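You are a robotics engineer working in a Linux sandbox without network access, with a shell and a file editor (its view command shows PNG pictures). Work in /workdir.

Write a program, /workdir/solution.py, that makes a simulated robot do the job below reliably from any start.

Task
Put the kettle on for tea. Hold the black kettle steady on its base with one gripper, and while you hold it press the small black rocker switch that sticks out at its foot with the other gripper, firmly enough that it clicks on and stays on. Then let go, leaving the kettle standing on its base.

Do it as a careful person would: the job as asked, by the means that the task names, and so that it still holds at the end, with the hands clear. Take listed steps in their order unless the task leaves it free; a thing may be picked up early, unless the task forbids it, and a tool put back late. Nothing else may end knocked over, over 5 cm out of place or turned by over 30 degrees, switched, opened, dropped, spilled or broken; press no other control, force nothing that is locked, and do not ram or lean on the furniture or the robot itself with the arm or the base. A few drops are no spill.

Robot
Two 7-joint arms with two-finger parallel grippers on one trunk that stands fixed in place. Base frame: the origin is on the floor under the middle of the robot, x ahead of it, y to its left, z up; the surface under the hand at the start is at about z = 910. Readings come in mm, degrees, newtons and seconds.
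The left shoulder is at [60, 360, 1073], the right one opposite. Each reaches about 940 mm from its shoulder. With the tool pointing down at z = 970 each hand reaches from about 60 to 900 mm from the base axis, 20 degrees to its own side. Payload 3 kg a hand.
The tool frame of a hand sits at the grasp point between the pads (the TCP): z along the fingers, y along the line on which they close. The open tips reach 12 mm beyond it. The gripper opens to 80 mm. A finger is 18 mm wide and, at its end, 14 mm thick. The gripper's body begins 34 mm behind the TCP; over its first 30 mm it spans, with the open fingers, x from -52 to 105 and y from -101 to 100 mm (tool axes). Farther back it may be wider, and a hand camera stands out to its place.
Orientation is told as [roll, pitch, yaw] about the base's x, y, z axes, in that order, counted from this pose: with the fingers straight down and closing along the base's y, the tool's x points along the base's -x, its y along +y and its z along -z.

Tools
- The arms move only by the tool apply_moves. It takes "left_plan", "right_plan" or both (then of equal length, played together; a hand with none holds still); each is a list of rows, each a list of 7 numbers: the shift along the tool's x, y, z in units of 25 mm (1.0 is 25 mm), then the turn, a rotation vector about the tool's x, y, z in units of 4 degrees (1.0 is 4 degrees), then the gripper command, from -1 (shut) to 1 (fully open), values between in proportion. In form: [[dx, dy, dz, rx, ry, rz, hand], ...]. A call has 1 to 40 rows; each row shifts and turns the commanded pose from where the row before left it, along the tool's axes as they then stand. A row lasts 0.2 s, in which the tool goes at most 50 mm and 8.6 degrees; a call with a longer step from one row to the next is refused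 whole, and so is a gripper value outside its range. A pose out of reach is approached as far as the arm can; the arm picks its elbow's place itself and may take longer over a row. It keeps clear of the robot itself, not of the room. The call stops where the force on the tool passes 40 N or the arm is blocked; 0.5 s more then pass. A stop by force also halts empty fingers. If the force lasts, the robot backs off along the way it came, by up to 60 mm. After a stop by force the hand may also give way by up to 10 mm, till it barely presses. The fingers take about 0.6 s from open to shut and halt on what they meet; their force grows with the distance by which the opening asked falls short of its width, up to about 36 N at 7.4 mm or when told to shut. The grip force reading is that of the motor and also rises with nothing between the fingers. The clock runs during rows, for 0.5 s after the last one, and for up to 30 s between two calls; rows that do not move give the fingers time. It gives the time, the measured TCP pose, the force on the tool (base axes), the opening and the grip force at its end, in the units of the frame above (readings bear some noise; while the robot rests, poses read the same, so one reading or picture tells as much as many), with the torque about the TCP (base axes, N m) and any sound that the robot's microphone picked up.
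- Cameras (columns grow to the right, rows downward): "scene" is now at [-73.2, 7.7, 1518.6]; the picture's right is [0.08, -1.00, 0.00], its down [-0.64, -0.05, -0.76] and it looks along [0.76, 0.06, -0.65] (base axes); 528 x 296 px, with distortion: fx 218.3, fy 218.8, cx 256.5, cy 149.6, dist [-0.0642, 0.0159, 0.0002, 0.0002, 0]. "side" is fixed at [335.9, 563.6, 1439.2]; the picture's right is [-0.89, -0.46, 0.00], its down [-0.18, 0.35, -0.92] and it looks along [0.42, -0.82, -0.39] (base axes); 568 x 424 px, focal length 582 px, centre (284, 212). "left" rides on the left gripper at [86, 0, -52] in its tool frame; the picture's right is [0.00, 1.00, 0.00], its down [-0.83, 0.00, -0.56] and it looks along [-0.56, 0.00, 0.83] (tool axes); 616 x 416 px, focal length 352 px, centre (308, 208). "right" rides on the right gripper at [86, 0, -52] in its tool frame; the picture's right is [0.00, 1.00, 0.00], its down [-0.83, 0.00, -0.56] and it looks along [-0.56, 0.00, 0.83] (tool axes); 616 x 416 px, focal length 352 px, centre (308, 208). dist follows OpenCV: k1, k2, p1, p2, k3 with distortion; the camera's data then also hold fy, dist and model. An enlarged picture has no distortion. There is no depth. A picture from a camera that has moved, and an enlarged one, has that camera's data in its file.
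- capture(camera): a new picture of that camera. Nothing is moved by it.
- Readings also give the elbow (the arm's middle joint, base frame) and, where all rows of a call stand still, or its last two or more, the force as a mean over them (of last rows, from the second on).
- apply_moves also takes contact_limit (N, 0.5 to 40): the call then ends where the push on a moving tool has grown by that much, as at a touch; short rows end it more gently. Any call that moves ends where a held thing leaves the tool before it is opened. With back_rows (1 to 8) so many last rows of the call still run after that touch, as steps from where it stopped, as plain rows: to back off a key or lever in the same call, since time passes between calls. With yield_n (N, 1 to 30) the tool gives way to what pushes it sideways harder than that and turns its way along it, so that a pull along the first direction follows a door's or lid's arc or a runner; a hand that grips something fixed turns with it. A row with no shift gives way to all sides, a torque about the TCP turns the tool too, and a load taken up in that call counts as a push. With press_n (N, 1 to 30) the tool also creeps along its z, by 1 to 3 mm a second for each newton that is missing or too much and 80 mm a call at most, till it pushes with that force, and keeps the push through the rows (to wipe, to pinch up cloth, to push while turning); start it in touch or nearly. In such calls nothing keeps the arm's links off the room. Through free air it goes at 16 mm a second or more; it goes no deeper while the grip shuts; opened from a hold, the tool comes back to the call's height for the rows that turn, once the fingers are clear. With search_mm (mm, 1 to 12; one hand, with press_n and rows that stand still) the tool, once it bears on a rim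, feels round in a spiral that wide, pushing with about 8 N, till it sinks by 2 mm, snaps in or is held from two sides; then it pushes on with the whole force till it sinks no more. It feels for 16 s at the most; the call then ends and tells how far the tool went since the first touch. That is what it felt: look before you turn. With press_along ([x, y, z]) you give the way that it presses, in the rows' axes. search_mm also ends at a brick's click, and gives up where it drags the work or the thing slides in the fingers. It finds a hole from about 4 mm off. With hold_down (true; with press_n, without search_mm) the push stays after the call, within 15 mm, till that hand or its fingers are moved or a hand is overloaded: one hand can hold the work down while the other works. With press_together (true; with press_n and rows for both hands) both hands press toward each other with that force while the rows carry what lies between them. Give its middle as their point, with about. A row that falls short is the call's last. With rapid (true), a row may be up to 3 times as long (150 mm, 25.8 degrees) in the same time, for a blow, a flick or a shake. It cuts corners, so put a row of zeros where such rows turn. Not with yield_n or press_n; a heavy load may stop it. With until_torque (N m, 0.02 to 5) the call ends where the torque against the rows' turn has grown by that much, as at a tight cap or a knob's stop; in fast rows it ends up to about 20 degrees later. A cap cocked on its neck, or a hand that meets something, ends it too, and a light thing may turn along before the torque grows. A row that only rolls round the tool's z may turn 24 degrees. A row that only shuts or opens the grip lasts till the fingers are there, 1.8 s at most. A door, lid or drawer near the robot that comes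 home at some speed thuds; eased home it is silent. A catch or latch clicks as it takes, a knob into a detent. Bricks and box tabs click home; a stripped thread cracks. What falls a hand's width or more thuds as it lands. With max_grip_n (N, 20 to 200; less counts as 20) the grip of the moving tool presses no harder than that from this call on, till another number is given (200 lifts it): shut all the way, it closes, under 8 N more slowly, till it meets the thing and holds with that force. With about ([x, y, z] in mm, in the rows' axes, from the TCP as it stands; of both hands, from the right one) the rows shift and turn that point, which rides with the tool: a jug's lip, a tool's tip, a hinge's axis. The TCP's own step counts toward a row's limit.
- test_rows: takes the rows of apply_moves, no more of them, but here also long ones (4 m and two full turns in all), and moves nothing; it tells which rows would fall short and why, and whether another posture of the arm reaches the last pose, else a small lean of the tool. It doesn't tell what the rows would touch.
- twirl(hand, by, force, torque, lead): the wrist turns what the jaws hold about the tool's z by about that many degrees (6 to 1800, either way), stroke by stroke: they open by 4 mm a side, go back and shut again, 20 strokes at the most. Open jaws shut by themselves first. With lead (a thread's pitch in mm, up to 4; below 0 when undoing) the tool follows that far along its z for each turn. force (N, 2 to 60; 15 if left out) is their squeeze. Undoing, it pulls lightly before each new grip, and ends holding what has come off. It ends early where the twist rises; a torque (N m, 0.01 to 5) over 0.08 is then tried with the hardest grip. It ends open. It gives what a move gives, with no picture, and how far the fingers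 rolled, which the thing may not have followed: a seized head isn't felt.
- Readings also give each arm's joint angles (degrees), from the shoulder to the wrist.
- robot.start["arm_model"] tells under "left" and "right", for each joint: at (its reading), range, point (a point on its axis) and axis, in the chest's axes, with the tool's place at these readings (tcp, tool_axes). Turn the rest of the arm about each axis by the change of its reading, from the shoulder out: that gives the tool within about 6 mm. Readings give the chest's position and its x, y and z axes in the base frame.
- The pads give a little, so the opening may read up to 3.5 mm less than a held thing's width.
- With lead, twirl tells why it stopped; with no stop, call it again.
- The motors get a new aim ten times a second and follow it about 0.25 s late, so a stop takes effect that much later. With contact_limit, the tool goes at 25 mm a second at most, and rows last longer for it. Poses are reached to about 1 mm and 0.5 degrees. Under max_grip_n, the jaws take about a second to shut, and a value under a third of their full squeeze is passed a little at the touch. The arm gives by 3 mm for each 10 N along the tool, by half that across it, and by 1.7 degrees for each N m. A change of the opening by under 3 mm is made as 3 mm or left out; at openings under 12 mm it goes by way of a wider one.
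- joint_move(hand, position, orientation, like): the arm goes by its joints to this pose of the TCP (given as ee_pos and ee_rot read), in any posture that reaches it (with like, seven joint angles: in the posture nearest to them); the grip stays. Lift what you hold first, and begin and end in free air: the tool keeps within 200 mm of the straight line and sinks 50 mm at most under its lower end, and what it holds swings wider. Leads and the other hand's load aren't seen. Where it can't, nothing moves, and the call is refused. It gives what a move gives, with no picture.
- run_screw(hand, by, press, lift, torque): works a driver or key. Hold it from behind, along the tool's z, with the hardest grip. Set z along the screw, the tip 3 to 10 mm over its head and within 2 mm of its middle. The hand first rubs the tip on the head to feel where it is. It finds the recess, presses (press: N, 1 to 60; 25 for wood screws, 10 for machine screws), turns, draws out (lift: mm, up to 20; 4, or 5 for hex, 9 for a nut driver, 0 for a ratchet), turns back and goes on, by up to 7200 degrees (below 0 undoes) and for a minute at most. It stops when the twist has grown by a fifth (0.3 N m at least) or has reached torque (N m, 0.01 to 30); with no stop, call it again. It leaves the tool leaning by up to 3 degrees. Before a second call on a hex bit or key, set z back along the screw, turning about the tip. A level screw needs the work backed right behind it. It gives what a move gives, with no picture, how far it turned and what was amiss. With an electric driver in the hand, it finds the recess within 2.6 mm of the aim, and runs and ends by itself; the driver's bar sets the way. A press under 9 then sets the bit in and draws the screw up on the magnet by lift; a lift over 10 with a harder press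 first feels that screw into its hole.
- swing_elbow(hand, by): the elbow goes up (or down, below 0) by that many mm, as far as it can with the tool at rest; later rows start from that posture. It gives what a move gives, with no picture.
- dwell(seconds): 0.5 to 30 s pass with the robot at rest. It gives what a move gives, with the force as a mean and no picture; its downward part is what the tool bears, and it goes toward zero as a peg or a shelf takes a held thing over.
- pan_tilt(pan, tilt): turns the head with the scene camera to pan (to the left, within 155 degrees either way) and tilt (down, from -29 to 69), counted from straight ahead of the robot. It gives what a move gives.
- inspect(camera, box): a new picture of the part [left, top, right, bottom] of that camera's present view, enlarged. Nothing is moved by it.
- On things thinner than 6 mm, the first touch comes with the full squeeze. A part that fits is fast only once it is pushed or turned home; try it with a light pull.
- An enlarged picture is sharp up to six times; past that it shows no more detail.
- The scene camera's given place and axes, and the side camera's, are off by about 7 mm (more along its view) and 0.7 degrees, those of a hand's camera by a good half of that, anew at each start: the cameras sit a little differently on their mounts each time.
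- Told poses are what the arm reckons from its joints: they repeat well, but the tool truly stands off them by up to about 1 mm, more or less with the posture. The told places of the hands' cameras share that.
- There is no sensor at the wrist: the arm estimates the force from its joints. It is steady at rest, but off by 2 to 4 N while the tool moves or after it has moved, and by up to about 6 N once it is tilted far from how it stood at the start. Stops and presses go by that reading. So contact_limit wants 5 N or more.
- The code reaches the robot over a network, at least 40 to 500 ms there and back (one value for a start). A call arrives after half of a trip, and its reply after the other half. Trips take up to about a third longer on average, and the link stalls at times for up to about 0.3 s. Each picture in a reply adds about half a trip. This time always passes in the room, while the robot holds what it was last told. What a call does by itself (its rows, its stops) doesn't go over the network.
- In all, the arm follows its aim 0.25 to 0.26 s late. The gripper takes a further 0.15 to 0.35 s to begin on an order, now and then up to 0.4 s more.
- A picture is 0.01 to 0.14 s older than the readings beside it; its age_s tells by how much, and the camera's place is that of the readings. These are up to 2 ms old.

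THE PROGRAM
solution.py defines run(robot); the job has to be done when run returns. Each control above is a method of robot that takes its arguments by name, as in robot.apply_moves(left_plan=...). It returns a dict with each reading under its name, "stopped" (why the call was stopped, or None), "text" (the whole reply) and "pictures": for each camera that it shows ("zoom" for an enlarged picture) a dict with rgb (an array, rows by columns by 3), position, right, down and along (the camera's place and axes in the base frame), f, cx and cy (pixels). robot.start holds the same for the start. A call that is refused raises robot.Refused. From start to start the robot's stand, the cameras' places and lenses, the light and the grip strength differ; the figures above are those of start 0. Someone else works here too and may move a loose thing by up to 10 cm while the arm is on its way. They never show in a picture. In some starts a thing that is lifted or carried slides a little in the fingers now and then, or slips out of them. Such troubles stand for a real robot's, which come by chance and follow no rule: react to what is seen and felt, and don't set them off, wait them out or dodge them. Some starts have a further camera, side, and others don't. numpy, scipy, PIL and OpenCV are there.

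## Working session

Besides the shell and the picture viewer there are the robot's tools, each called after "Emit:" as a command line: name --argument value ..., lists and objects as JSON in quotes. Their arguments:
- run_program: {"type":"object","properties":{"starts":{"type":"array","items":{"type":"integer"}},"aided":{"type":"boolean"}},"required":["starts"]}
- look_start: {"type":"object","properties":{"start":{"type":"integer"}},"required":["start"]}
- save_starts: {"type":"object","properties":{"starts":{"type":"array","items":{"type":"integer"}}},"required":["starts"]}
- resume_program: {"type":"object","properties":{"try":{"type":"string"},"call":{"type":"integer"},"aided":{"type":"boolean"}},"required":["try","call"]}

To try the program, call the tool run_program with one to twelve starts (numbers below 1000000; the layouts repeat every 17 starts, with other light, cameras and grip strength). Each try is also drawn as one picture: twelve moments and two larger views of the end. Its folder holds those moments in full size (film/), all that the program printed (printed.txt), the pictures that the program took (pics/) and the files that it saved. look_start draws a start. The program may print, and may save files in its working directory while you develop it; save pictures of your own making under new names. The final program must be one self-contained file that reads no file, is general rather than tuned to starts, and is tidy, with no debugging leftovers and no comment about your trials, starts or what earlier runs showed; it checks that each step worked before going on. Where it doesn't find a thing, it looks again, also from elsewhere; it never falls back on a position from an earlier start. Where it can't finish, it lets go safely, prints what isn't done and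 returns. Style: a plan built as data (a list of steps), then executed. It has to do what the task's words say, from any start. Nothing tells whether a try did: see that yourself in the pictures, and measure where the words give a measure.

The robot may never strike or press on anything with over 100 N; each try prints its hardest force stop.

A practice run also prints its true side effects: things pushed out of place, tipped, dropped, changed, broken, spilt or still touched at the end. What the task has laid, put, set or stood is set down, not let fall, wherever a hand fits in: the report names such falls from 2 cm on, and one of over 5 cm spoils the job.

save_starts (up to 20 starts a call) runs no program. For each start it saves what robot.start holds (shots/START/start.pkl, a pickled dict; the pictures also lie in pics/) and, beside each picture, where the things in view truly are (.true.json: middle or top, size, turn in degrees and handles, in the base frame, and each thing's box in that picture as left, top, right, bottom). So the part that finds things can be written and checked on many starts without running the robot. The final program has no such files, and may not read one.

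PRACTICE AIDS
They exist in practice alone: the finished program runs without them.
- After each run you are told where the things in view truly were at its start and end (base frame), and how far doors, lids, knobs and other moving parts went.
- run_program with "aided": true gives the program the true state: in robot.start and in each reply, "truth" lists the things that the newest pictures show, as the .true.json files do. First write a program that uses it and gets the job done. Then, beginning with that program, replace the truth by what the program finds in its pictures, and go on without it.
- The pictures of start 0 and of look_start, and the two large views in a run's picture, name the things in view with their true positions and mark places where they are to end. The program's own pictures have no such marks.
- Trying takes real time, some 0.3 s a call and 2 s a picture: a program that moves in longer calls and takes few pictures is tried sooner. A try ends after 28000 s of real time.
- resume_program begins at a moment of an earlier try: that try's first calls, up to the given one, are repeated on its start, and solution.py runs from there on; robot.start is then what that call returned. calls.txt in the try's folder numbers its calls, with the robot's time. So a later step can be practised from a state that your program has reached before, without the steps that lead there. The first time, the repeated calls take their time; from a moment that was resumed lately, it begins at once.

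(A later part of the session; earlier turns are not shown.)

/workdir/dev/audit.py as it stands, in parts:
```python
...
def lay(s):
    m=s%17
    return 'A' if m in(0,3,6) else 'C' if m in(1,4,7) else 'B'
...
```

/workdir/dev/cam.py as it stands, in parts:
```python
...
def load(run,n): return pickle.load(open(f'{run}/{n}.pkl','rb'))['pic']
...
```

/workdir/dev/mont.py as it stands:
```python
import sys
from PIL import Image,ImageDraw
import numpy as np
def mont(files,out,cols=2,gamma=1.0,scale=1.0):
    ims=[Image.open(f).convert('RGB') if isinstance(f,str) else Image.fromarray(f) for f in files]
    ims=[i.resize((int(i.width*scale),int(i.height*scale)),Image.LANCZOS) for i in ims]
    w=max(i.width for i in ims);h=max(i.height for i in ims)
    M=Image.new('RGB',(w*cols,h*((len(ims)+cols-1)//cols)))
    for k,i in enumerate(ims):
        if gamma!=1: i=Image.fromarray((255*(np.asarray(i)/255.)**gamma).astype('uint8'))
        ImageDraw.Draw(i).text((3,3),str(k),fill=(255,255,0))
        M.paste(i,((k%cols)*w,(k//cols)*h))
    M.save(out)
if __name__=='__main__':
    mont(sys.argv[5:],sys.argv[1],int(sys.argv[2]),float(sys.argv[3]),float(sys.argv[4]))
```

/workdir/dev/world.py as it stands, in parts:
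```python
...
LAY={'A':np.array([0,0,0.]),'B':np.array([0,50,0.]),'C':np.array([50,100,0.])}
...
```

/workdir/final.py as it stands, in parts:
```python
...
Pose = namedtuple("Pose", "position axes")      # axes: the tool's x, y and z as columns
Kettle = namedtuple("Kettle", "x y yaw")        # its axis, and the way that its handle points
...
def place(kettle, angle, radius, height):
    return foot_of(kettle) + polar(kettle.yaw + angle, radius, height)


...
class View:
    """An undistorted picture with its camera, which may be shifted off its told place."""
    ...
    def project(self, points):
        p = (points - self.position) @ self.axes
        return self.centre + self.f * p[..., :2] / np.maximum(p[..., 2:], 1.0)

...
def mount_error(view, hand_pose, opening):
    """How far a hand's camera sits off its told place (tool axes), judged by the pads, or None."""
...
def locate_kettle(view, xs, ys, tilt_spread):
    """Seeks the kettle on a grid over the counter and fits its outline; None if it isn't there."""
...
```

Emit:
run_program --starts '[21,22,23,24,25,26,27,35]'

```text
start 21: the program ran to its end; ended at 75 s after 38 calls; force stops 0; side effects: none; picture: runs/010_start21/film.png
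truly, at the start (base frame, mm): kettle middle [925.0, 76.0, 1024.0], turned -90.0 degrees; kettle switch middle [828.0, 52.0, 948.0], turned to 0.0 degrees (shut 0.0, open 14.0); dirty mug middle [610.0, 260.0, 957.0], turned -60.0 degrees; folded tea towel middle [615.0, -350.0, 918.0], turned -90.0 degrees; dish cloth middle [617.0, -123.0, 911.0], its own corners [[548.0, -20.0, 913.0], [542.0, -217.0, 911.0], [680.0, -224.0, 911.0], [687.0, -27.0, 911.0]], 100% lying open; dish rack middle [860.0, -270.0, 973.0], turned -90.0 degrees; dirty dinner plate middle [685.0, 460.0, 922.0], turned -90.0 degrees; dirty side plate middle [760.0, 220.0, 920.0], turned -90.0 degrees; dirty fork middle [655.0, 80.0, 921.0], turned -15.0 degrees; dirty spoon middle [655.0, 20.0, 919.0], turned -5.0 degrees
truly, at the end (base frame, mm): kettle middle [926.0, 77.0, 1024.0], turned -91.0 degrees; kettle switch middle [830.0, 55.0, 939.0], turned to 14.0 degrees (shut 0.0, open 14.0); dirty mug middle [610.0, 260.0, 957.0], turned -60.0 degrees; dirty side plate middle [760.0, 220.0, 920.0], turned -90.0 degrees; dirty fork middle [655.0, 80.0, 921.0], turned -15.0 degrees; dirty spoon middle [655.0, 20.0, 919.0], turned -5.0 degrees; kettle lid middle [927.0, 105.0, 1125.0], turned to -0.0 degrees (shut 0.0, open 82.0); dish rack middle [860.0, -270.0, 973.0], turned -90.0 degrees; kettle base middle [925.0, 108.0, 921.0], turned -90.0 degrees; dirty dinner plate middle [685.0, 460.0, 922.0], turned -90.0 degrees; dish cloth middle [617.0, -123.0, 911.0], its own corners [[548.0, -20.0, 913.0], [542.0, -217.0, 911.0], [680.0, -224.0, 911.0], [687.0, -27.0, 911.0]], 100% lying open; kettle base plug middle [1038.0, 280.0, 1075.0], turned -90.0 degrees; dirty mug middle [900.0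, 420.0, 957.0], turned -130.0 degrees; kettle base cord middle [1011.0, 232.0, 943.0]; folded tea towel middle [615.0, -350.0, 918.0], turned -90.0 degrees
truly, parts that move: kettle switch turns from 0 (shut) to 14 (open) degrees: 0 at the start, 0 to 14 on the way, 14 at the end; kettle lid turns from 0 (shut) to 82 (open) degrees: -0 at the start, -0 to -0 on the way, -0 at the end
Pressed the switch; heard: click
The kettle is on and stands on its base.

start 22: the program ran to its end; ended at 69 s after 38 calls; force stops 0; side effects: none; picture: runs/010_start22/film.png
truly, at the start (base frame, mm): kettle middle [875.0, 26.0, 1024.0], turned -90.0 degrees; kettle switch middle [778.0, 2.0, 948.0], turned to 0.0 degrees (shut 0.0, open 14.0); dirty mug middle [560.0, 210.0, 957.0], turned -60.0 degrees; dish cloth middle [567.0, -173.0, 911.0], its own corners [[498.0, -70.0, 913.0], [492.0, -267.0, 911.0], [630.0, -274.0, 911.0], [637.0, -77.0, 911.0]], 100% lying open; folded tea towel middle [565.0, -400.0, 918.0], turned -90.0 degrees; dirty dinner plate middle [635.0, 410.0, 922.0], turned -90.0 degrees; dirty spoon middle [605.0, -30.0, 919.0], turned -5.0 degrees; dirty side plate middle [710.0, 170.0, 920.0], turned -90.0 degrees; kettle lid middle [876.0, 54.0, 1125.0], turned to -0.0 degrees (shut 0.0, open 82.0); dish rack middle [810.0, -320.0, 973.0], turned -90.0 degrees
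truly, at the end (base frame, mm): kettle middle [875.0, 26.0, 1024.0], turned -90.0 degrees; kettle switch middle [780.0, 3.0, 939.0], turned to 14.0 degrees (shut 0.0, open 14.0); dirty mug middle [560.0, 210.0, 957.0], turned -60.0 degrees; dirty side plate middle [710.0, 170.0, 920.0], turned -90.0 degrees; dirty fork middle [605.0, 30.0, 921.0], turned -15.0 degrees; dirty spoon middle [605.0, -30.0, 919.0], turned -5.0 degrees; kettle lid middle [876.0, 54.0, 1125.0], turned to -0.0 degrees (shut 0.0, open 82.0); dish rack middle [810.0, -320.0, 973.0], turned -90.0 degrees; kettle base middle [875.0, 58.0, 921.0], turned -90.0 degrees; dirty dinner plate middle [635.0, 410.0, 922.0], turned -90.0 degrees; dish cloth middle [567.0, -173.0, 911.0], its own corners [[498.0, -70.0, 913.0], [492.0, -267.0, 911.0], [630.0, -274.0, 911.0], [637.0, -77.0, 911.0]], 100% lying open; kettle base plug middle [988.0, 230.0, 1075.0], turned -90.0 degrees; dirty mug middle [850.0, 370.0, 957.0], turned -130.0 degrees; kettle base cord middle [961.0, 182.0, 943.0]; folded tea towel middle [565.0, -400.0, 918.0], turned -90.0 degrees
truly, parts that move: kettle switch turns from 0 (shut) to 14 (open) degrees: 0 at the start, 0 to 14 on the way, 14 at the end; kettle lid turns from 0 (shut) to 82 (open) degrees: -0 at the start, -0 to -0 on the way, -0 at the end
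Pressed the switch; heard: click
The kettle is on and stands on its base.

start 23: the program ran to its end; ended at 68 s after 40 calls; force stops 0; side effects: none; picture: runs/010_start23/film.png
truly, at the start (base frame, mm): kettle middle [875.0, -23.0, 1024.0], turned -90.0 degrees; kettle switch middle [778.0, -47.0, 948.0], turned to 0.0 degrees (shut 0.0, open 14.0); dirty mug middle [560.0, 160.0, 957.0], turned -60.0 degrees; dirty side plate middle [710.0, 120.0, 920.0], turned -90.0 degrees; dirty dinner plate middle [635.0, 360.0, 922.0], turned -90.0 degrees; kettle lid middle [876.0, 5.0, 1125.0], turned to -0.0 degrees (shut 0.0, open 82.0); dirty fork middle [605.0, -20.0, 921.0], turned -15.0 degrees; dish cloth middle [568.0, -223.0, 911.0], its own corners [[498.0, -120.0, 913.0], [492.0, -316.0, 911.0], [630.0, -324.0, 911.0], [637.0, -127.0, 911.0]], 100% lying open; dirty spoon middle [605.0, -80.0, 919.0], turned -5.0 degrees
truly, at the end (base frame, mm): kettle middle [875.0, -23.0, 1024.0], turned -90.0 degrees; kettle switch middle [780.0, -47.0, 939.0], turned to 14.0 degrees (shut 0.0, open 14.0); dirty mug middle [560.0, 160.0, 957.0], turned -60.0 degrees; dirty side plate middle [710.0, 120.0, 920.0], turned -90.0 degrees; dirty fork middle [605.0, -20.0, 921.0], turned -15.0 degrees; dirty spoon middle [605.0, -80.0, 919.0], turned -5.0 degrees; kettle lid middle [876.0, 5.0, 1125.0], turned to -0.0 degrees (shut 0.0, open 82.0); dish rack middle [810.0, -370.0, 973.0], turned -90.0 degrees; kettle base middle [875.0, 8.0, 921.0], turned -90.0 degrees; dirty dinner plate middle [635.0, 360.0, 922.0], turned -90.0 degrees; dish cloth middle [568.0, -223.0, 911.0], its own corners [[498.0, -120.0, 913.0], [492.0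, -316.0, 911.0], [630.0, -324.0, 911.0], [637.0, -127.0, 911.0]], 100% lying open; kettle base plug middle [988.0, 180.0, 1075.0], turned -90.0 degrees; dirty mug middle [850.0, 320.0, 957.0], turned -130.0 degrees; kettle base cord middle [961.0, 132.0, 943.0]; folded tea towel middle [565.0, -450.0, 918.0], turned -90.0 degrees
truly, parts that move: kettle switch turns from 0 (shut) to 14 (open) degrees: 0 at the start, 0 to 14 on the way, 14 at the end; kettle lid turns from 0 (shut) to 82 (open) degrees: -0 at the start, -0 to -0 on the way, -0 at the end
Pressed the switch; heard: click
The kettle is on and stands on its base.

start 24: the program ran to its end; ended at 75 s after 38 calls; force stops 0; side effects: none; picture: runs/010_start24/film.png
truly, at the start (base frame, mm): kettle middle [925.0, 76.0, 1024.0], turned -90.0 degrees; kettle switch middle [828.0, 52.0, 948.0], turned to 0.0 degrees (shut 0.0, open 14.0); dirty mug middle [610.0, 260.0, 957.0], turned -60.0 degrees; folded tea towel middle [615.0, -350.0, 918.0], turned -90.0 degrees; dish cloth middle [617.0, -123.0, 911.0], its own corners [[548.0, -20.0, 913.0], [542.0, -217.0, 911.0], [680.0, -224.0, 911.0], [687.0, -27.0, 911.0]], 100% lying open; dish rack middle [860.0, -270.0, 973.0], turned -90.0 degrees; dirty dinner plate middle [685.0, 460.0, 922.0], turned -90.0 degrees; dirty side plate middle [760.0, 220.0, 920.0], turned -90.0 degrees; dirty spoon middle [655.0, 20.0, 919.0], turned -5.0 degrees; dirty fork middle [655.0, 80.0, 921.0], turned -15.0 degrees
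truly, at the end (base frame, mm): kettle middle [926.0, 76.0, 1024.0], turned -90.0 degrees; kettle switch middle [830.0, 52.0, 939.0], turned to 14.0 degrees (shut 0.0, open 14.0); dirty mug middle [610.0, 260.0, 957.0], turned -60.0 degrees; dirty side plate middle [760.0, 220.0, 920.0], turned -90.0 degrees; dirty fork middle [655.0, 80.0, 921.0], turned -15.0 degrees; dirty spoon middle [655.0, 20.0, 919.0], turned -5.0 degrees; kettle lid middle [926.0, 104.0, 1125.0], turned to -0.0 degrees (shut 0.0, open 82.0); dish rack middle [860.0, -270.0, 973.0], turned -90.0 degrees; kettle base middle [925.0, 108.0, 921.0], turned -90.0 degrees; dirty dinner plate middle [685.0, 460.0, 922.0], turned -90.0 degrees; dish cloth middle [617.0, -123.0, 911.0], its own corners [[548.0, -20.0, 913.0], [542.0, -217.0, 911.0], [680.0, -224.0, 911.0], [687.0, -27.0, 911.0]], 100% lying open; kettle base plug middle [1038.0, 280.0, 1075.0], turned -90.0 degrees; dirty mug middle [900.0, 420.0, 957.0], turned -130.0 degrees; kettle base cord middle [1011.0, 232.0, 943.0]; folded tea towel middle [615.0, -350.0, 918.0], turned -90.0 degrees
truly, parts that move: kettle switch turns from 0 (shut) to 14 (open) degrees: 0 at the start, 0 to 14 on the way, 14 at the end; kettle lid turns from 0 (shut) to 82 (open) degrees: -0 at the start, -0 to -0 on the way, -0 at the end
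Pressed the switch; heard: click
The kettle is on and stands on its base.

start 25: the program ran to its end; ended at 64 s after 38 calls; force stops 0; side effects: none; picture: runs/010_start25/film.png
truly, at the start (base frame, mm): kettle middle [875.0, 27.0, 1024.0], turned -90.0 degrees; kettle switch middle [778.0, 3.0, 948.0], turned to 0.0 degrees (shut 0.0, open 14.0); dirty mug middle [560.0, 210.0, 957.0], turned -60.0 degrees; dirty dinner plate middle [635.0, 410.0, 922.0], turned -90.0 degrees; dirty side plate middle [710.0, 170.0, 920.0], turned -90.0 degrees; kettle lid middle [876.0, 55.0, 1125.0], turned to -0.0 degrees (shut 0.0, open 82.0); dish cloth middle [568.0, -173.0, 911.0], its own corners [[498.0, -70.0, 913.0], [492.0, -266.0, 911.0], [630.0, -274.0, 911.0], [637.0, -77.0, 911.0]], 100% lying open; dirty mug middle [850.0, 370.0, 957.0], turned -130.0 degrees; dirty fork middle [605.0, 30.0, 921.0], turned -15.0 degrees; dirty spoon middle [605.0, -30.0, 919.0], turned -5.0 degrees; kettle base plug middle [988.0, 230.0, 1075.0], turned -90.0 degrees
truly, at the end (base frame, mm): kettle middle [875.0, 28.0, 1024.0], turned -91.0 degrees; kettle switch middle [779.0, 6.0, 939.0], turned to 14.0 degrees (shut 0.0, open 14.0); dirty mug middle [560.0, 210.0, 957.0], turned -60.0 degrees; dirty side plate middle [710.0, 170.0, 920.0], turned -90.0 degrees; dirty fork middle [605.0, 30.0, 921.0], turned -15.0 degrees; dirty spoon middle [605.0, -30.0, 919.0], turned -5.0 degrees; kettle lid middle [876.0, 56.0, 1125.0], turned to -0.0 degrees (shut 0.0, open 82.0); dish rack middle [810.0, -320.0, 973.0], turned -90.0 degrees; kettle base middle [875.0, 58.0, 921.0], turned -90.0 degrees; dirty dinner plate middle [635.0, 410.0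, 922.0], turned -90.0 degrees; dish cloth middle [568.0, -173.0, 911.0], its own corners [[498.0, -70.0, 913.0], [492.0, -266.0, 911.0], [630.0, -274.0, 911.0], [637.0, -77.0, 911.0]], 100% lying open; kettle base plug middle [988.0, 230.0, 1075.0], turned -90.0 degrees; dirty mug middle [850.0, 370.0, 957.0], turned -130.0 degrees; kettle base cord middle [961.0, 182.0, 943.0]; folded tea towel middle [565.0, -400.0, 918.0], turned -90.0 degrees
truly, parts that move: kettle switch turns from 0 (shut) to 14 (open) degrees: 0 at the start, 0 to 14 on the way, 14 at the end; kettle lid turns from 0 (shut) to 82 (open) degrees: -0 at the start, -0 to -0 on the way, -0 at the end
Pressed the switch; heard: click
The kettle is on and stands on its base.

start 26: the program ran to its end; ended at 66 s after 38 calls; force stops 0; side effects: none; picture: runs/010_start26/film.png
truly, at the start (base frame, mm): kettle middle [875.0, 26.0, 1024.0], turned -90.0 degrees; kettle switch middle [778.0, 2.0, 948.0], turned to 0.0 degrees (shut 0.0, open 14.0); dirty mug middle [560.0, 210.0, 957.0], turned -60.0 degrees; dirty side plate middle [710.0, 170.0, 920.0], turned -90.0 degrees; kettle lid middle [876.0, 54.0, 1125.0], turned to -0.0 degrees (shut 0.0, open 82.0); dirty fork middle [605.0, 30.0, 921.0], turned -15.0 degrees; dirty dinner plate middle [635.0, 410.0, 922.0], turned -90.0 degrees; dish rack middle [810.0, -320.0, 973.0], turned -90.0 degrees; dish cloth middle [567.0, -173.0, 911.0], its own corners [[498.0, -70.0, 913.0], [492.0, -267.0, 911.0], [630.0, -274.0, 911.0], [637.0, -77.0, 911.0]], 100% lying open; dirty spoon middle [605.0, -30.0, 919.0], turned -5.0 degrees; folded tea towel middle [565.0, -400.0, 918.0], turned -90.0 degrees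; dirty mug middle [850.0, 370.0, 957.0], turned -130.0 degrees; kettle base middle [875.0, 58.0, 921.0], turned -90.0 degrees
truly, at the end (base frame, mm): kettle middle [876.0, 26.0, 1024.0], turned -90.0 degrees; kettle switch middle [780.0, 3.0, 939.0], turned to 14.0 degrees (shut 0.0, open 14.0); dirty mug middle [560.0, 210.0, 957.0], turned -60.0 degrees; dirty side plate middle [710.0, 170.0, 920.0], turned -90.0 degrees; dirty fork middle [605.0, 30.0, 921.0], turned -15.0 degrees; dirty spoon middle [605.0, -30.0, 919.0], turned -5.0 degrees; kettle lid middle [876.0, 54.0, 1125.0], turned to -0.0 degrees (shut 0.0, open 82.0); dish rack middle [810.0, -320.0, 973.0], turned -90.0 degrees; kettle base middle [875.0, 58.0, 921.0], turned -90.0 degrees; dirty dinner plate middle [635.0, 410.0, 922.0], turned -90.0 degrees; dish cloth middle [567.0, -173.0, 911.0], its own corners [[498.0, -70.0, 913.0], [492.0, -267.0, 911.0], [630.0, -274.0, 911.0], [637.0, -77.0, 911.0]], 100% lying open; kettle base plug middle [988.0, 230.0, 1075.0], turned -90.0 degrees; dirty mug middle [850.0, 370.0, 957.0], turned -130.0 degrees; kettle base cord middle [961.0, 182.0, 943.0]; folded tea towel middle [565.0, -400.0, 918.0], turned -90.0 degrees
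truly, parts that move: kettle switch turns from 0 (shut) to 14 (open) degrees: 0 at the start, 0 to 14 on the way, 14 at the end; kettle lid turns from 0 (shut) to 82 (open) degrees: -0 at the start, -0 to -0 on the way, -0 at the end
Pressed the switch; heard: click
The kettle is on and stands on its base.

start 27: the program ran to its end; ended at 81 s after 40 calls; force stops 0; side effects: none; picture: runs/010_start27/film.png
truly, at the start (base frame, mm): kettle middle [875.0, 27.0, 1024.0], turned -90.0 degrees; kettle switch middle [778.0, 3.0, 948.0], turned to 0.0 degrees (shut 0.0, open 14.0); dirty mug middle [560.0, 210.0, 957.0], turned -60.0 degrees; dish cloth middle [568.0, -173.0, 911.0], its own corners [[498.0, -70.0, 913.0], [492.0, -266.0, 911.0], [630.0, -274.0, 911.0], [637.0, -77.0, 911.0]], 100% lying open; dirty side plate middle [710.0, 170.0, 920.0], turned -90.0 degrees; dirty dinner plate middle [635.0, 410.0, 922.0], turned -90.0 degrees; dirty spoon middle [605.0, -30.0, 919.0], turned -5.0 degrees; kettle lid middle [876.0, 55.0, 1125.0], turned to -0.0 degrees (shut 0.0, open 82.0); dirty fork middle [605.0, 30.0, 921.0], turned -15.0 degrees; folded tea towel middle [565.0, -400.0, 918.0], turned -90.0 degrees
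truly, at the end (base frame, mm): kettle middle [876.0, 26.0, 1024.0], turned -90.0 degrees; kettle switch middle [780.0, 2.0, 939.0], turned to 14.0 degrees (shut 0.0, open 14.0); dirty mug middle [560.0, 210.0, 957.0], turned -60.0 degrees; dirty side plate middle [710.0, 170.0, 920.0], turned -90.0 degrees; dirty fork middle [605.0, 30.0, 921.0], turned -15.0 degrees; dirty spoon middle [605.0, -30.0, 919.0], turned -5.0 degrees; kettle lid middle [876.0, 54.0, 1125.0], turned to -0.0 degrees (shut 0.0, open 82.0); dish rack middle [810.0, -320.0, 973.0], turned -90.0 degrees; kettle base middle [875.0, 58.0, 921.0], turned -90.0 degrees; dirty dinner plate middle [635.0, 410.0, 922.0], turned -90.0 degrees; dish cloth middle [568.0, -173.0, 911.0], its own corners [[498.0, -70.0, 913.0], [492.0, -266.0, 911.0], [630.0, -274.0, 911.0], [637.0, -77.0, 911.0]], 100% lying open; kettle base plug middle [988.0, 230.0, 1075.0], turned -90.0 degrees; dirty mug middle [850.0, 370.0, 957.0], turned -130.0 degrees; kettle base cord middle [961.0, 182.0, 943.0]; folded tea towel middle [565.0, -400.0, 918.0], turned -90.0 degrees
truly, parts that move: kettle switch turns from 0 (shut) to 14 (open) degrees: 0 at the start, 0 to 14 on the way, 14 at the end; kettle lid turns from 0 (shut) to 82 (open) degrees: -0 at the start, -0 to -0 on the way, -0 at the end
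Pressed the switch; heard: click
The kettle is on and stands on its base.

start 35: the program ran to its end; ended at 78 s after 38 calls; force stops 0; side effects: none; picture: runs/010_start35/film.png
truly, at the start (base frame, mm): kettle middle [925.0, 76.0, 1024.0], turned -90.0 degrees; kettle switch middle [828.0, 52.0, 948.0], turned to 0.0 degrees (shut 0.0, open 14.0); dirty mug middle [610.0, 260.0, 957.0], turned -60.0 degrees; folded tea towel middle [615.0, -350.0, 918.0], turned -90.0 degrees; dish cloth middle [617.0, -123.0, 911.0], its own corners [[548.0, -20.0, 913.0], [542.0, -217.0, 911.0], [680.0, -224.0, 911.0], [687.0, -27.0, 911.0]], 100% lying open; dirty fork middle [655.0, 80.0, 921.0], turned -15.0 degrees; dirty side plate middle [760.0, 220.0, 920.0], turned -90.0 degrees; dirty spoon middle [655.0, 20.0, 919.0], turned -5.0 degrees; dirty dinner plate middle [685.0, 460.0, 922.0], turned -90.0 degrees; kettle lid middle [926.0, 104.0, 1125.0], turned to -0.0 degrees (shut 0.0, open 82.0); dish rack middle [860.0, -270.0, 973.0], turned -90.0 degrees
truly, at the end (base frame, mm): kettle middle [926.0, 76.0, 1024.0], turned -90.0 degrees; kettle switch middle [830.0, 53.0, 939.0], turned to 14.0 degrees (shut 0.0, open 14.0); dirty mug middle [610.0, 260.0, 957.0], turned -60.0 degrees; dirty side plate middle [760.0, 220.0, 920.0], turned -90.0 degrees; dirty fork middle [655.0, 80.0, 921.0], turned -15.0 degrees; dirty spoon middle [655.0, 20.0, 919.0], turned -5.0 degrees; kettle lid middle [926.0, 104.0, 1125.0], turned to -0.0 degrees (shut 0.0, open 82.0); dish rack middle [860.0, -270.0, 973.0], turned -90.0 degrees; kettle base middle [925.0, 108.0, 921.0], turned -90.0 degrees; dirty dinner plate middle [685.0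, 460.0, 922.0], turned -90.0 degrees; dish cloth middle [617.0, -123.0, 911.0], its own corners [[548.0, -20.0, 913.0], [542.0, -217.0, 911.0], [680.0, -224.0, 911.0], [687.0, -27.0, 911.0]], 100% lying open; kettle base plug middle [1038.0, 280.0, 1075.0], turned -90.0 degrees; dirty mug middle [900.0, 420.0, 957.0], turned -130.0 degrees; kettle base cord middle [1011.0, 232.0, 943.0]; folded tea towel middle [615.0, -350.0, 918.0], turned -90.0 degrees
truly, parts that move: kettle switch turns from 0 (shut) to 14 (open) degrees: 0 at the start, 0 to 14 on the way, 14 at the end; kettle lid turns from 0 (shut) to 82 (open) degrees: -0 at the start, -0 to -0 on the way, -0 at the end
Pressed the switch; heard: click
The kettle is on and stands on its base.
```

```bash
cd /workdir && python3 dev/audit.py runs/010_start* ; python3 dev/audit.py -v runs/010_start21 | sed -n 8,30p | cut -c1-260;  python3 dev/audit.py -v runs/010_start27 | sed -n 2,12p | cut -c1-200
```

```text
runs/010_start21 C sightings err: (2.1,-1.1,-0.2) (-0.4,-0.1,-0.0) (-0.9,0.2,0.1) (-1.0,0.2,0.1) (-1.3,0.2,0.1) (-0.9,-0.1,0.0) (-0.4,-0.2,0.1) (0.9,0.5,-0.7)
   clear: {'l:rack': (17, 26), 'l:plate': (28, 26), 'l:cutl': (9, 26), 'l:kettle': (15, 26), 'r:rack': (22, 26), 'r:kettle': (25, 34), 'hands': (18, 28)}
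runs/010_start22 B sightings err: (-10.0,-0.8,0.1) (-1.2,1.1,0.4) (-1.2,1.0,0.4) (-1.2,1.0,0.4) (-1.2,1.1,0.5) (-1.4,1.0,0.3) (-1.0,0.6,0.6) (-1.0,1.3,0.6)
   clear: {'l:rack': (17, 24), 'l:plate': (29, 26), 'l:cutl': (9, 26), 'l:kettle': (14, 26), 'r:rack': (21, 26), 'r:kettle': (25, 34), 'hands': (18, 25)}
runs/010_start23 A sightings err: (-18.1,1.0,0.2) (-1.9,2.1,0.5) (-1.5,2.0,0.5) (-2.2,1.6,0.6) (-1.9,1.8,0.5) (-1.1,2.5,0.6) (-1.6,1.9,0.5) (-1.3,2.3,0.5) (-1.7,2.3,0.5)
   clear: {'l:rack': (19, 29), 'l:plate': (28, 28), 'l:cutl': (9, 28), 'l:kettle': (12, 28), 'r:rack': (22, 22), 'r:kettle': (23, 36), 'hands': (20, 26)}
runs/010_start24 C sightings err: (-3.2,-3.2,-0.2) (-1.7,-0.5,-0.0) (-2.0,-0.7,-0.0) (-2.1,0.0,0.1) (-1.9,-0.2,0.0) (-1.7,-0.4,0.0) (-1.4,-0.8,0.3) (-0.8,-0.9,0.1)
   clear: {'l:rack': (17, 26), 'l:plate': (28, 26), 'l:cutl': (9, 26), 'l:kettle': (16, 27), 'r:rack': (22, 28), 'r:kettle': (26, 34), 'hands': (18, 28)}
runs/010_start25 B sightings err: (-7.7,-3.5,-0.6) (-1.6,1.0,0.2) (-2.1,0.9,0.3) (-2.5,1.1,0.3) (-2.3,1.2,0.3) (-1.8,1.1,0.2) (-1.8,1.9,-0.2) (-1.2,2.5,-0.3)
   clear: {'l:rack': (21, 26), 'l:plate': (29, 26), 'l:cutl': (9, 26), 'l:kettle': (14, 28), 'r:rack': (22, 29), 'r:kettle': (25, 34), 'hands': (19, 28)}
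runs/010_start26 B sightings err: (-14.0,0.3,0.2) (-0.5,2.9,0.5) (0.0,2.7,0.6) (-0.4,2.4,0.6) (-0.2,2.5,0.6) (-0.4,2.7,0.5) (-0.2,2.1,0.8) (0.3,2.6,0.4)
   clear: {'l:rack': (18, 26), 'l:plate': (29, 26), 'l:cutl': (9, 26), 'l:kettle': (13, 27), 'r:rack': (22, 33), 'r:cab': (-1, 1), 'r:kettle': (23, 34), 'hands': (19, 28)}
runs/010_start27 B sightings err: (10.1,14.6,0.3) (-1.0,0.2,-0.1) (-1.1,0.2,-0.1) (-1.3,0.4,-0.0) (-1.3,0.5,0.0) (-1.4,0.5,0.0) (-1.4,0.3,-0.0) (-1.1,-0.6,0.3) (-1.0,-0.7,0.3)
   clear: {'l:rack': (17, 27), 'l:plate': (27, 28), 'l:cutl': (8, 28), 'l:kettle': (14, 28), 'r:rack': (22, 36), 'r:kettle': (26, 20), 'hands': (19, 30)}
runs/010_start35 C sightings err: (4.0,3.2,0.7) (-1.1,0.5,0.0) (-1.3,0.9,0.0) (-1.3,1.0,0.0) (-1.3,0.9,-0.0) (-1.3,0.3,-0.2) (-1.0,0.1,0.1) (-0.2,0.1,-0.2)
   clear: {'l:rack': (18, 24), 'l:plate': (28, 26), 'l:cutl': (9, 26), 'l:kettle': (14, 26), 'r:rack': (22, 32), 'r:kettle': (25, 34), 'hands': (18, 25)}
11 joint_move 22.8 [] {} L [757.9, 162.8, 1084.9] [-0.7, 2.4, -0.6] R [778.4, -128.6, 1210.8] [-1.0, -2.0, 1.4] 79.9   {}
14 apply_moves 26.7 ['right_plan'] {} L [758.0, 162.3, 1085.6] [0.2, 1.7, -0.1] R [879.1, -47.2, 1118.2] [0.6, -3.0, 0.9] 55.9   {}
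16 apply_moves 29.9 ['left_plan'] {} L [667.2, 176.3, 1099.9] [-0.7, 3.0, -0.6] R [878.9, -47.3, 1117.5] [0.6, -3.1, 1.0] 55.9   {}
18 apply_moves 34.8 ['right_plan'] {'contact_limit': 10.0} L [667.6, 176.5, 1099.7] [-1.5, 1.8, -0.7] R [924.4, -14.0, 1076.9] [-0.1, -2.8, 1.5] 55.9   {'r:rack': 23, 'r:kettle': 26}
19 apply_moves 37.2 ['right_plan'] {'max_grip_n': 30.0} L [667.6, 176.5, 1099.7] [-1.3, 1.9, -0.7] R [924.9, -13.9, 1076.7] [-2.2, -3.8, 0.9] 24.8   {'r:rack': 23}
20 dwell 38.5 [] {} L [667.7, 176.6, 1099.6] [-1.4, 1.8, -0.7] R [924.9, -13.9, 1076.7] [-1.4, -3.4, 0.9] 24.8   {'r:rack': 23}
22 apply_moves 42.1 ['left_plan'] {} L [767.4, 129.1, 1038.2] [0.2, 0.9, -0.3] R [925.1, -13.7, 1076.6] [-1.0, -2.7, 0.7] 24.8   {'r:rack': 23}
23 apply_moves 45.9 ['left_plan'] {'contact_limit': 10.0} L [801.6, 81.4, 991.3] [-0.4, 2.2, 0.2] R [925.1, -13.7, 1076.5] [-0.9, -2.0, 0.8] 24.8   {'l:kettle': 28, 'r:rack': 23}
24 apply_moves 48.5 ['left_plan'] {'contact_limit': 10.0} L [822.3, 44.9, 978.8] [-1.1, 1.9, 1.2] R [925.1, -13.7, 1076.5] [-1.2, -2.2, 0.7] 24.8   {'l:rack': 18, 'l:kettle': 16, 'r:rack': 23, 'hands': 20}
25 dwell 49.9 [] {} L [822.2, 44.7, 978.6] [-0.8, 2.1, 0.7] R [925.1, -13.7, 1076.5] [-1.2, -2.2, 0.8] 24.8   {'l:rack': 18, 'l:kettle': 16, 'r:rack': 23, 'hands': 20}
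26 apply_moves 54.3 ['left_plan'] {'contact_limit': 10} L [822.8, 44.3, 956.1] [-0.4, 1.4, 4.6] R [925.0, -13.7, 1076.5] [1.1, -1.6, 0.7] 24.8  click {'l:rack': 17, 'l:plate': 28, 'l:cutl': 9, 'l:kettle': 15, 'r:rack': 22, 'hands': 22}
27 apply_moves 55.6 ['left_plan'] {} L [821.6, 44.3, 975.0] [-0.5, 2.5, -0.7] R [925.1, -13.7, 1076.5] [-0.9, -2.6, 0.6] 24.8   {'l:rack': 17, 'l:cutl': 13, 'l:kettle': 15, 'r:rack': 22, 'hands': 20}
28 apply_moves 56.6 ['left_plan'] {} L [822.3, 44.4, 978.6] [0.5, 1.8, -1.1] R [925.1, -13.7, 1076.5] [-0.7, -2.4, 0.6] 24.8   {'l:rack': 18, 'l:cutl': 29, 'l:kettle': 16, 'r:rack': 23, 'hands': 18}
29 apply_moves 58.2 ['left_plan'] {} L [800.8, 81.2, 991.3] [-1.3, 1.2, -0.3] R [925.1, -13.7, 1076.5] [-0.3, -2.8, 0.6] 24.8   {'l:rack': 26, 'l:kettle': 16, 'r:rack': 23, 'hands': 22}
30 dwell 59.5 [] {} L [801.3, 81.8, 991.7] [-0.6, 0.9, -0.3] R [925.1, -13.6, 1076.5] [-0.7, -2.7, 0.7] 24.8   {'l:kettle': 29, 'r:rack': 23}
32 apply_moves 62.3 ['left_plan'] {} L [768.1, 129.1, 1038.3] [-0.7, 1.3, -0.3] R [925.1, -13.7, 1076.5] [-0.9, -2.8, 0.6] 24.8   {'r:rack': 22}
33 apply_moves 65.3 ['left_plan'] {} L [667.8, 176.7, 1099.5] [-1.7, 1.4, -1.1] R [925.1, -13.7, 1076.5] [0.2, -2.8, 0.5] 24.8   {'r:rack': 22}
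34 apply_moves 66.9 ['right_plan'] {} L [668.0, 176.7, 1099.4] [-1.8, 1.6, -0.7] R [924.6, -13.6, 1076.4] [-0.1, -2.7, 1.0] 55.9   {'r:rack': 23, 'r:kettle': 25}
35 apply_moves 69.1 ['right_plan'] {} L [667.5, 176.4, 1099.6] [-0.8, 2.7, -0.1] R [878.6, -48.6, 1118.0] [0.3, -1.9, -0.4] 55.9   {}
36 apply_moves 72.8 ['right_plan'] {} L [667.7, 176.5, 1099.5] [-0.4, 1.5, 0.3] R [779.1, -128.1, 1210.7] [1.3, -2.3, 1.4] 55.9   {}
   clear: {'l:rack': (17, 26), 'l:plate': (28, 26), 'l:cutl': (9, 26), 'l:kettle': (15, 26), 'r:rack': (22, 26), 'r:kettle': (25, 34), 'hands': (18, 28)}
1 apply_moves 1.8 ['left_plan'] {} L [449.8, 319.3, 1200.2] [0.4, -0.2, -0.9] R [458.3, -159.2, 1266.7] [0.1, -0.6, -0.2] 80.0   {}
2 apply_moves 3.9 ['right_plan'] {} L [449.8, 319.8, 1200.0] [-0.1, -0.6, -1.8] R [449.9, -319.9, 1200.3] [0.7, -1.8, -0.4] 80.0   {}
3 pan_tilt 5.6 [] {} L [449.9, 319.6, 1200.0] [-0.2, -0.6, -1.7] R [450.0, -320.0, 1200.2] [0.8, -1.9, -0.5] 80.0   {}
5 apply_moves 10.8 ['left_plan'] {} L [628.6, 140.5, 1099.9] [3.4, -0.5, -0.2] R [450.1, -320.1, 1200.1] [1.0, -2.4, -0.7] 80.0   {}
7 apply_moves 13.4 ['left_plan'] {} L [629.3, 140.1, 1099.8] [1.8, 1.5, -1.0] R [450.0, -319.9, 1200.2] [1.0, -2.3, -0.4] 80.0   {}
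9 apply_moves 16.1 ['left_plan'] {} L [617.8, 128.2, 1100.5] [1.2, 1.2, -2.4] R [450.0, -319.9, 1200.2] [0.9, -2.4, -0.5] 80.0   {}
11 apply_moves 19.1 ['left_plan'] {} L [707.3, 112.0, 1084.9] [-0.9, -0.5, -0.4] R [449.6, -320.0, 1200.4] [0.4, -1.4, 0.0] 80.0   {}
13 joint_move 26.0 [] {} L [707.5, 112.1, 1084.3] [0.5, 0.5, -1.9] R [727.2, -178.3, 1210.9] [3.3, -0.9, 0.6] 80.0   {}
16 apply_moves 29.9 ['right_plan'] {} L [707.4, 112.1, 1084.6] [1.5, 2.0, -0.5] R [829.2, -96.7, 1117.6] [2.4, -1.8, 0.9] 56.0   {}
18 apply_moves 33.0 ['left_plan'] {} L [618.4, 128.2, 1099.5] [1.4, 0.7, -1.9] R [829.4, -96.8, 1117.4] [2.8, -2.0, 0.3] 56.0   {}
20 apply_moves 38.3 ['right_plan'] {'contact_limit': 10.0} L [617.8, 127.4, 1100.2] [0.0, 0.0, -1.3] R [872.6, -64.3, 1076.0] [2.1, -0.9, 2.6] 56.0   {'r:rack': 22, 'r:kettle': 26}
```

```bash
cd /workdir && cat > dev/margins.py <<'E'
import sys,pickle,glob,re; sys.path[:0]=['/workdir','/workdir/dev']
import numpy as np, final as F
from audit import lay,LAY
shares=[]
_fit=F.fit_edges
def fit(*a):
    v,s=_fit(*a); shares.append(s); return v,s
F.fit_edges=fit
def pose(r,h='left'):
    return F.Pose(np.array(r[h+'_ee_pos']),F.Rotation.from_euler('xyz',r[h+'_ee_rot'],degrees=True).as_matrix()@F.FINGERS_DOWN)
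def one(run):
    s=int(re.search(r'start(\d+)',run).group(1)); off=LAY[lay(s)]; K=F.Kettle(875+off[0],8.3+off[1],-90)
    log,found=pickle.load(open(run+'/log.pkl','rb')); last=None; err=None; out=[]; lamp=[]
    for n,k,r in log:
        if 'left_ee_pos' in r: last=r
        if n=='inspect':
            v=F.View(r['pictures']['zoom']); xs=np.arange(500.,1150,10)
            F.locate_kettle(v,xs,np.arange(-600.,600,5),.7); out.append('S%.2f'%shares[-1])
            for ys in(np.arange(-600.,K.y-130,5),np.arange(K.y+130,600.,5)):
                F.locate_kettle(v,xs,ys,.7); out.append('fp%.2f'%shares[-1])
        if n=='capture':
            p=r['pictures']['left']
            if err is None:
                err=F.mount_error(F.View(p),pose(last),last['left_grip_width']); out.append('M%.2f %s'%(shares[-1],None if err is None else np.round(err,1))); continue
            v=F.View(p,pose(last).axes@err)
            l=F.place(K,*F.LAMP_POINT); ppm=v.f/np.linalg.norm(l-v.position); rows,cols=np.indices(v.brightness.shape); u,w=v.project(l)
            red,_,blue=v.rgb[np.hypot(cols-u,rows-w)<13*ppm].T; lamp.append(int(np.sum(blue>1.25*red+13)/ppm**2))
            if last['left_grip_width']<10 and last['left_ee_pos'][2]<1020: continue
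            span=np.arange(-132.,133,3); F.locate_kettle(v,K.x+1+span,K.y+1+span,.4); out.append('%.2f'%shares[-1])
    return f"{s} {' '.join(out)} lamp {lamp}"
if __name__=='__main__':
    from multiprocessing import Pool
    with Pool(4) as P:
        for l in P.map(one,sys.argv[1:]): print(l)
E
nproc; time python3 dev/margins.py runs/009_start20 runs/010_start*
```

```text
2
20 S0.94 fp0.41 fp0.17 M1.00 [ 6.4 -1.8 -5.8] 1.00 0.95 0.95 0.95 1.00 0.92 1.00 1.00 lamp [0, 0, 0, 0, 0, 0, 128, 121, 118]
21 S0.97 fp0.47 fp0.31 M1.00 [-3.  -0.4  4. ] 1.00 0.97 0.97 0.98 1.00 0.95 1.00 1.00 lamp [0, 0, 0, 0, 0, 0, 117, 104, 112]
22 S0.95 fp0.41 fp0.12 M1.00 [ 3.6 -3.8 -0.3] 1.00 0.91 0.91 0.92 1.00 0.94 1.00 1.00 lamp [0, 0, 0, 0, 0, 0, 128, 134, 119]
23 S0.94 fp0.25 fp0.17 M1.00 [-1.2 -2.4 -0.9] 1.00 1.00 0.92 0.92 0.95 1.00 0.95 1.00 1.00 lamp [0, 0, 0, 0, 0, 0, 0, 104, 92, 94]
24 S0.95 fp0.41 fp0.22 M1.00 [ 3.7  3.6 -5. ] 1.00 0.92 0.95 0.92 1.00 0.94 1.00 1.00 lamp [0, 0, 0, 0, 0, 0, 109, 109, 107]
25 S0.95 fp0.44 fp0.27 M1.00 [-0.4  3.6  0.8] 1.00 0.97 0.95 0.95 0.98 0.94 1.00 0.98 lamp [0, 0, 0, 0, 0, 0, 92, 64, 72]
26 S0.94 fp0.44 fp0.30 M0.75 [3.9 0.7 1.9] 1.00 0.94 0.92 0.92 1.00 0.92 1.00 1.00 lamp [0, 0, 0, 0, 0, 0, 135, 143, 144]
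27 S0.95 fp0.39 fp0.28 M0.75 [-2.4 -1.7 -1.3] 0.98 1.00 0.95 0.95 0.97 1.00 0.97 1.00 1.00 lamp [0, 0, 0, 0, 0, 0, 0, 123, 112, 109]
35 S0.95 fp0.45 fp0.23 M1.00 [-3.6  5.1 -1.6] 0.98 0.95 0.97 0.97 0.95 0.94 0.98 0.98 lamp [0, 0, 0, 0, 0, 0, 139, 166, 165]
real	0m57.274s
user	1m17.530s
sys	0m24.628s
```

```bash
cd /workdir && python3 - <<'E'
import sys,pickle,glob; sys.path[:0]=['/workdir/dev']
import numpy as np
from mont import mont
for s in range(17):
    d=pickle.load(open(f'shots/{s}/start.pkl','rb')); print(s,d['left_ee_pos'],d['left_ee_rot'],d['right_ee_pos'],d['right_ee_rot'],d['head pan, tilt'],d['pictures']['scene']['rgb'].shape,round(d['pictures']['scene']['f']),d['pictures']['left']['rgb'].shape,round(d['pictures']['left']['f']))
log,_=pickle.load(open('runs/010_start26/log.pkl','rb')); print(log[0][2]['right_ee_pos'],log[0][2]['right_elbow'])
ims=[r['pictures'][k]['rgb'] for n,_,r in log for k in r.get('pictures',{})]
print([i.shape for i in ims])
import cv2
mont([cv2.resize(i,(400,280)) for i in ims],'view/a.png',4,.7)
E
```

```text
0 [553.8, 207.0, 1289.6] [0.1, 0.0, 0.0] [523.1, -306.3, 1246.0] [0.0, 0.0, 0.0] [4.9, 40.3] (296, 528, 3) 218 (416, 616, 3) 352
1 [486.2, 309.9, 1233.3] [0.0, 0.1, 0.0] [553.9, -230.2, 1231.7] [0.0, 0.0, -0.1] [-5.1, 36.8] (296, 528, 3) 256 (416, 616, 3) 352
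2 [450.1, 181.0, 1269.9] [0.0, -0.1, -0.1] [514.7, -238.0, 1299.2] [0.0, 0.0, 0.0] [-4.6, 38.8] (296, 528, 3) 216 (416, 616, 3) 352
3 [600.2, 269.4, 1274.5] [0.0, 0.0, 0.0] [527.5, -301.5, 1294.3] [0.0, 0.0, -0.1] [1.7, 29.0] (296, 528, 3) 259 (416, 616, 3) 352
4 [469.1, 218.0, 1290.9] [0.0, 0.0, 0.0] [639.9, -270.9, 1234.4] [0.0, 0.0, 0.0] [19.8, 30.8] (296, 528, 3) 241 (416, 616, 3) 352
5 [616.7, 205.1, 1232.6] [0.0, 0.0, -0.1] [511.1, -155.8, 1257.6] [0.0, 0.1, 0.1] [10.6, 39.1] (296, 528, 3) 266 (416, 616, 3) 352
6 [581.5, 184.0, 1277.8] [0.0, 0.0, 0.0] [597.0, -315.9, 1291.8] [0.1, -0.1, -0.1] [3.8, 39.6] (296, 528, 3) 241 (416, 616, 3) 352
7 [642.6, 265.6, 1227.7] [0.0, 0.0, 0.0] [507.6, -150.0, 1261.5] [0.0, 0.0, -0.1] [19.0, 27.4] (296, 528, 3) 224 (416, 616, 3) 352
8 [465.8, 258.2, 1271.4] [0.0, 0.0, -0.1] [454.9, -168.0, 1234.5] [0.0, 0.0, 0.2] [20.5, 34.7] (296, 528, 3) 199 (416, 616, 3) 352
9 [602.6, 218.5, 1270.4] [0.0, 0.1, 0.0] [460.0, -156.5, 1291.6] [-0.1, 0.0, 0.0] [-12.9, 28.9] (296, 528, 3) 261 (416, 616, 3) 352
10 [532.4, 285.7, 1311.1] [0.0, 0.0, 0.0] [512.8, -221.7, 1217.6] [0.0, 0.0, 0.0] [16.1, 33.4] (296, 528, 3) 202 (416, 616, 3) 352
11 [479.5, 251.3, 1227.6] [0.0, -0.1, 0.0] [535.1, -210.0, 1302.1] [0.0, 0.0, 0.0] [-16.9, 26.6] (296, 528, 3) 198 (416, 616, 3) 352
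12 [521.6, 203.3, 1294.1] [0.0, 0.0, -0.1] [442.4, -199.8, 1213.9] [0.0, 0.0, -0.1] [14.4, 19.5] (296, 528, 3) 216 (416, 616, 3) 352
13 [559.7, 213.4, 1295.9] [0.0, 0.1, 0.0] [540.6, -256.1, 1201.7] [0.0, 0.1, 0.0] [13.9, 24.2] (296, 528, 3) 218 (416, 616, 3) 352
14 [479.6, 228.1, 1288.3] [0.0, 0.0, 0.0] [512.2, -249.8, 1296.2] [0.0, 0.0, 0.0] [3.4, 24.7] (296, 528, 3) 235 (416, 616, 3) 352
15 [615.9, 206.9, 1282.4] [0.0, 0.0, 0.0] [549.6, -243.6, 1250.7] [0.0, 0.0, -0.1] [-10.8, 35.6] (296, 528, 3) 203 (416, 616, 3) 352
16 [520.5, 227.5, 1252.4] [0.0, 0.0, -0.1] [495.2, -231.8, 1222.0] [0.0, 0.0, 0.0] [4.0, 19.9] (296, 528, 3) 249 (416, 616, 3) 352
[623.0, -257.7, 1267.9] [161.0, -343.0, 1383.0]
[(296, 528, 3), (416, 616, 3), (416, 616, 3), (416, 616, 3), (416, 616, 3), (416, 616, 3), (416, 616, 3), (416, 616, 3), (416, 616, 3), (416, 616, 3), (416, 616, 3)]
```

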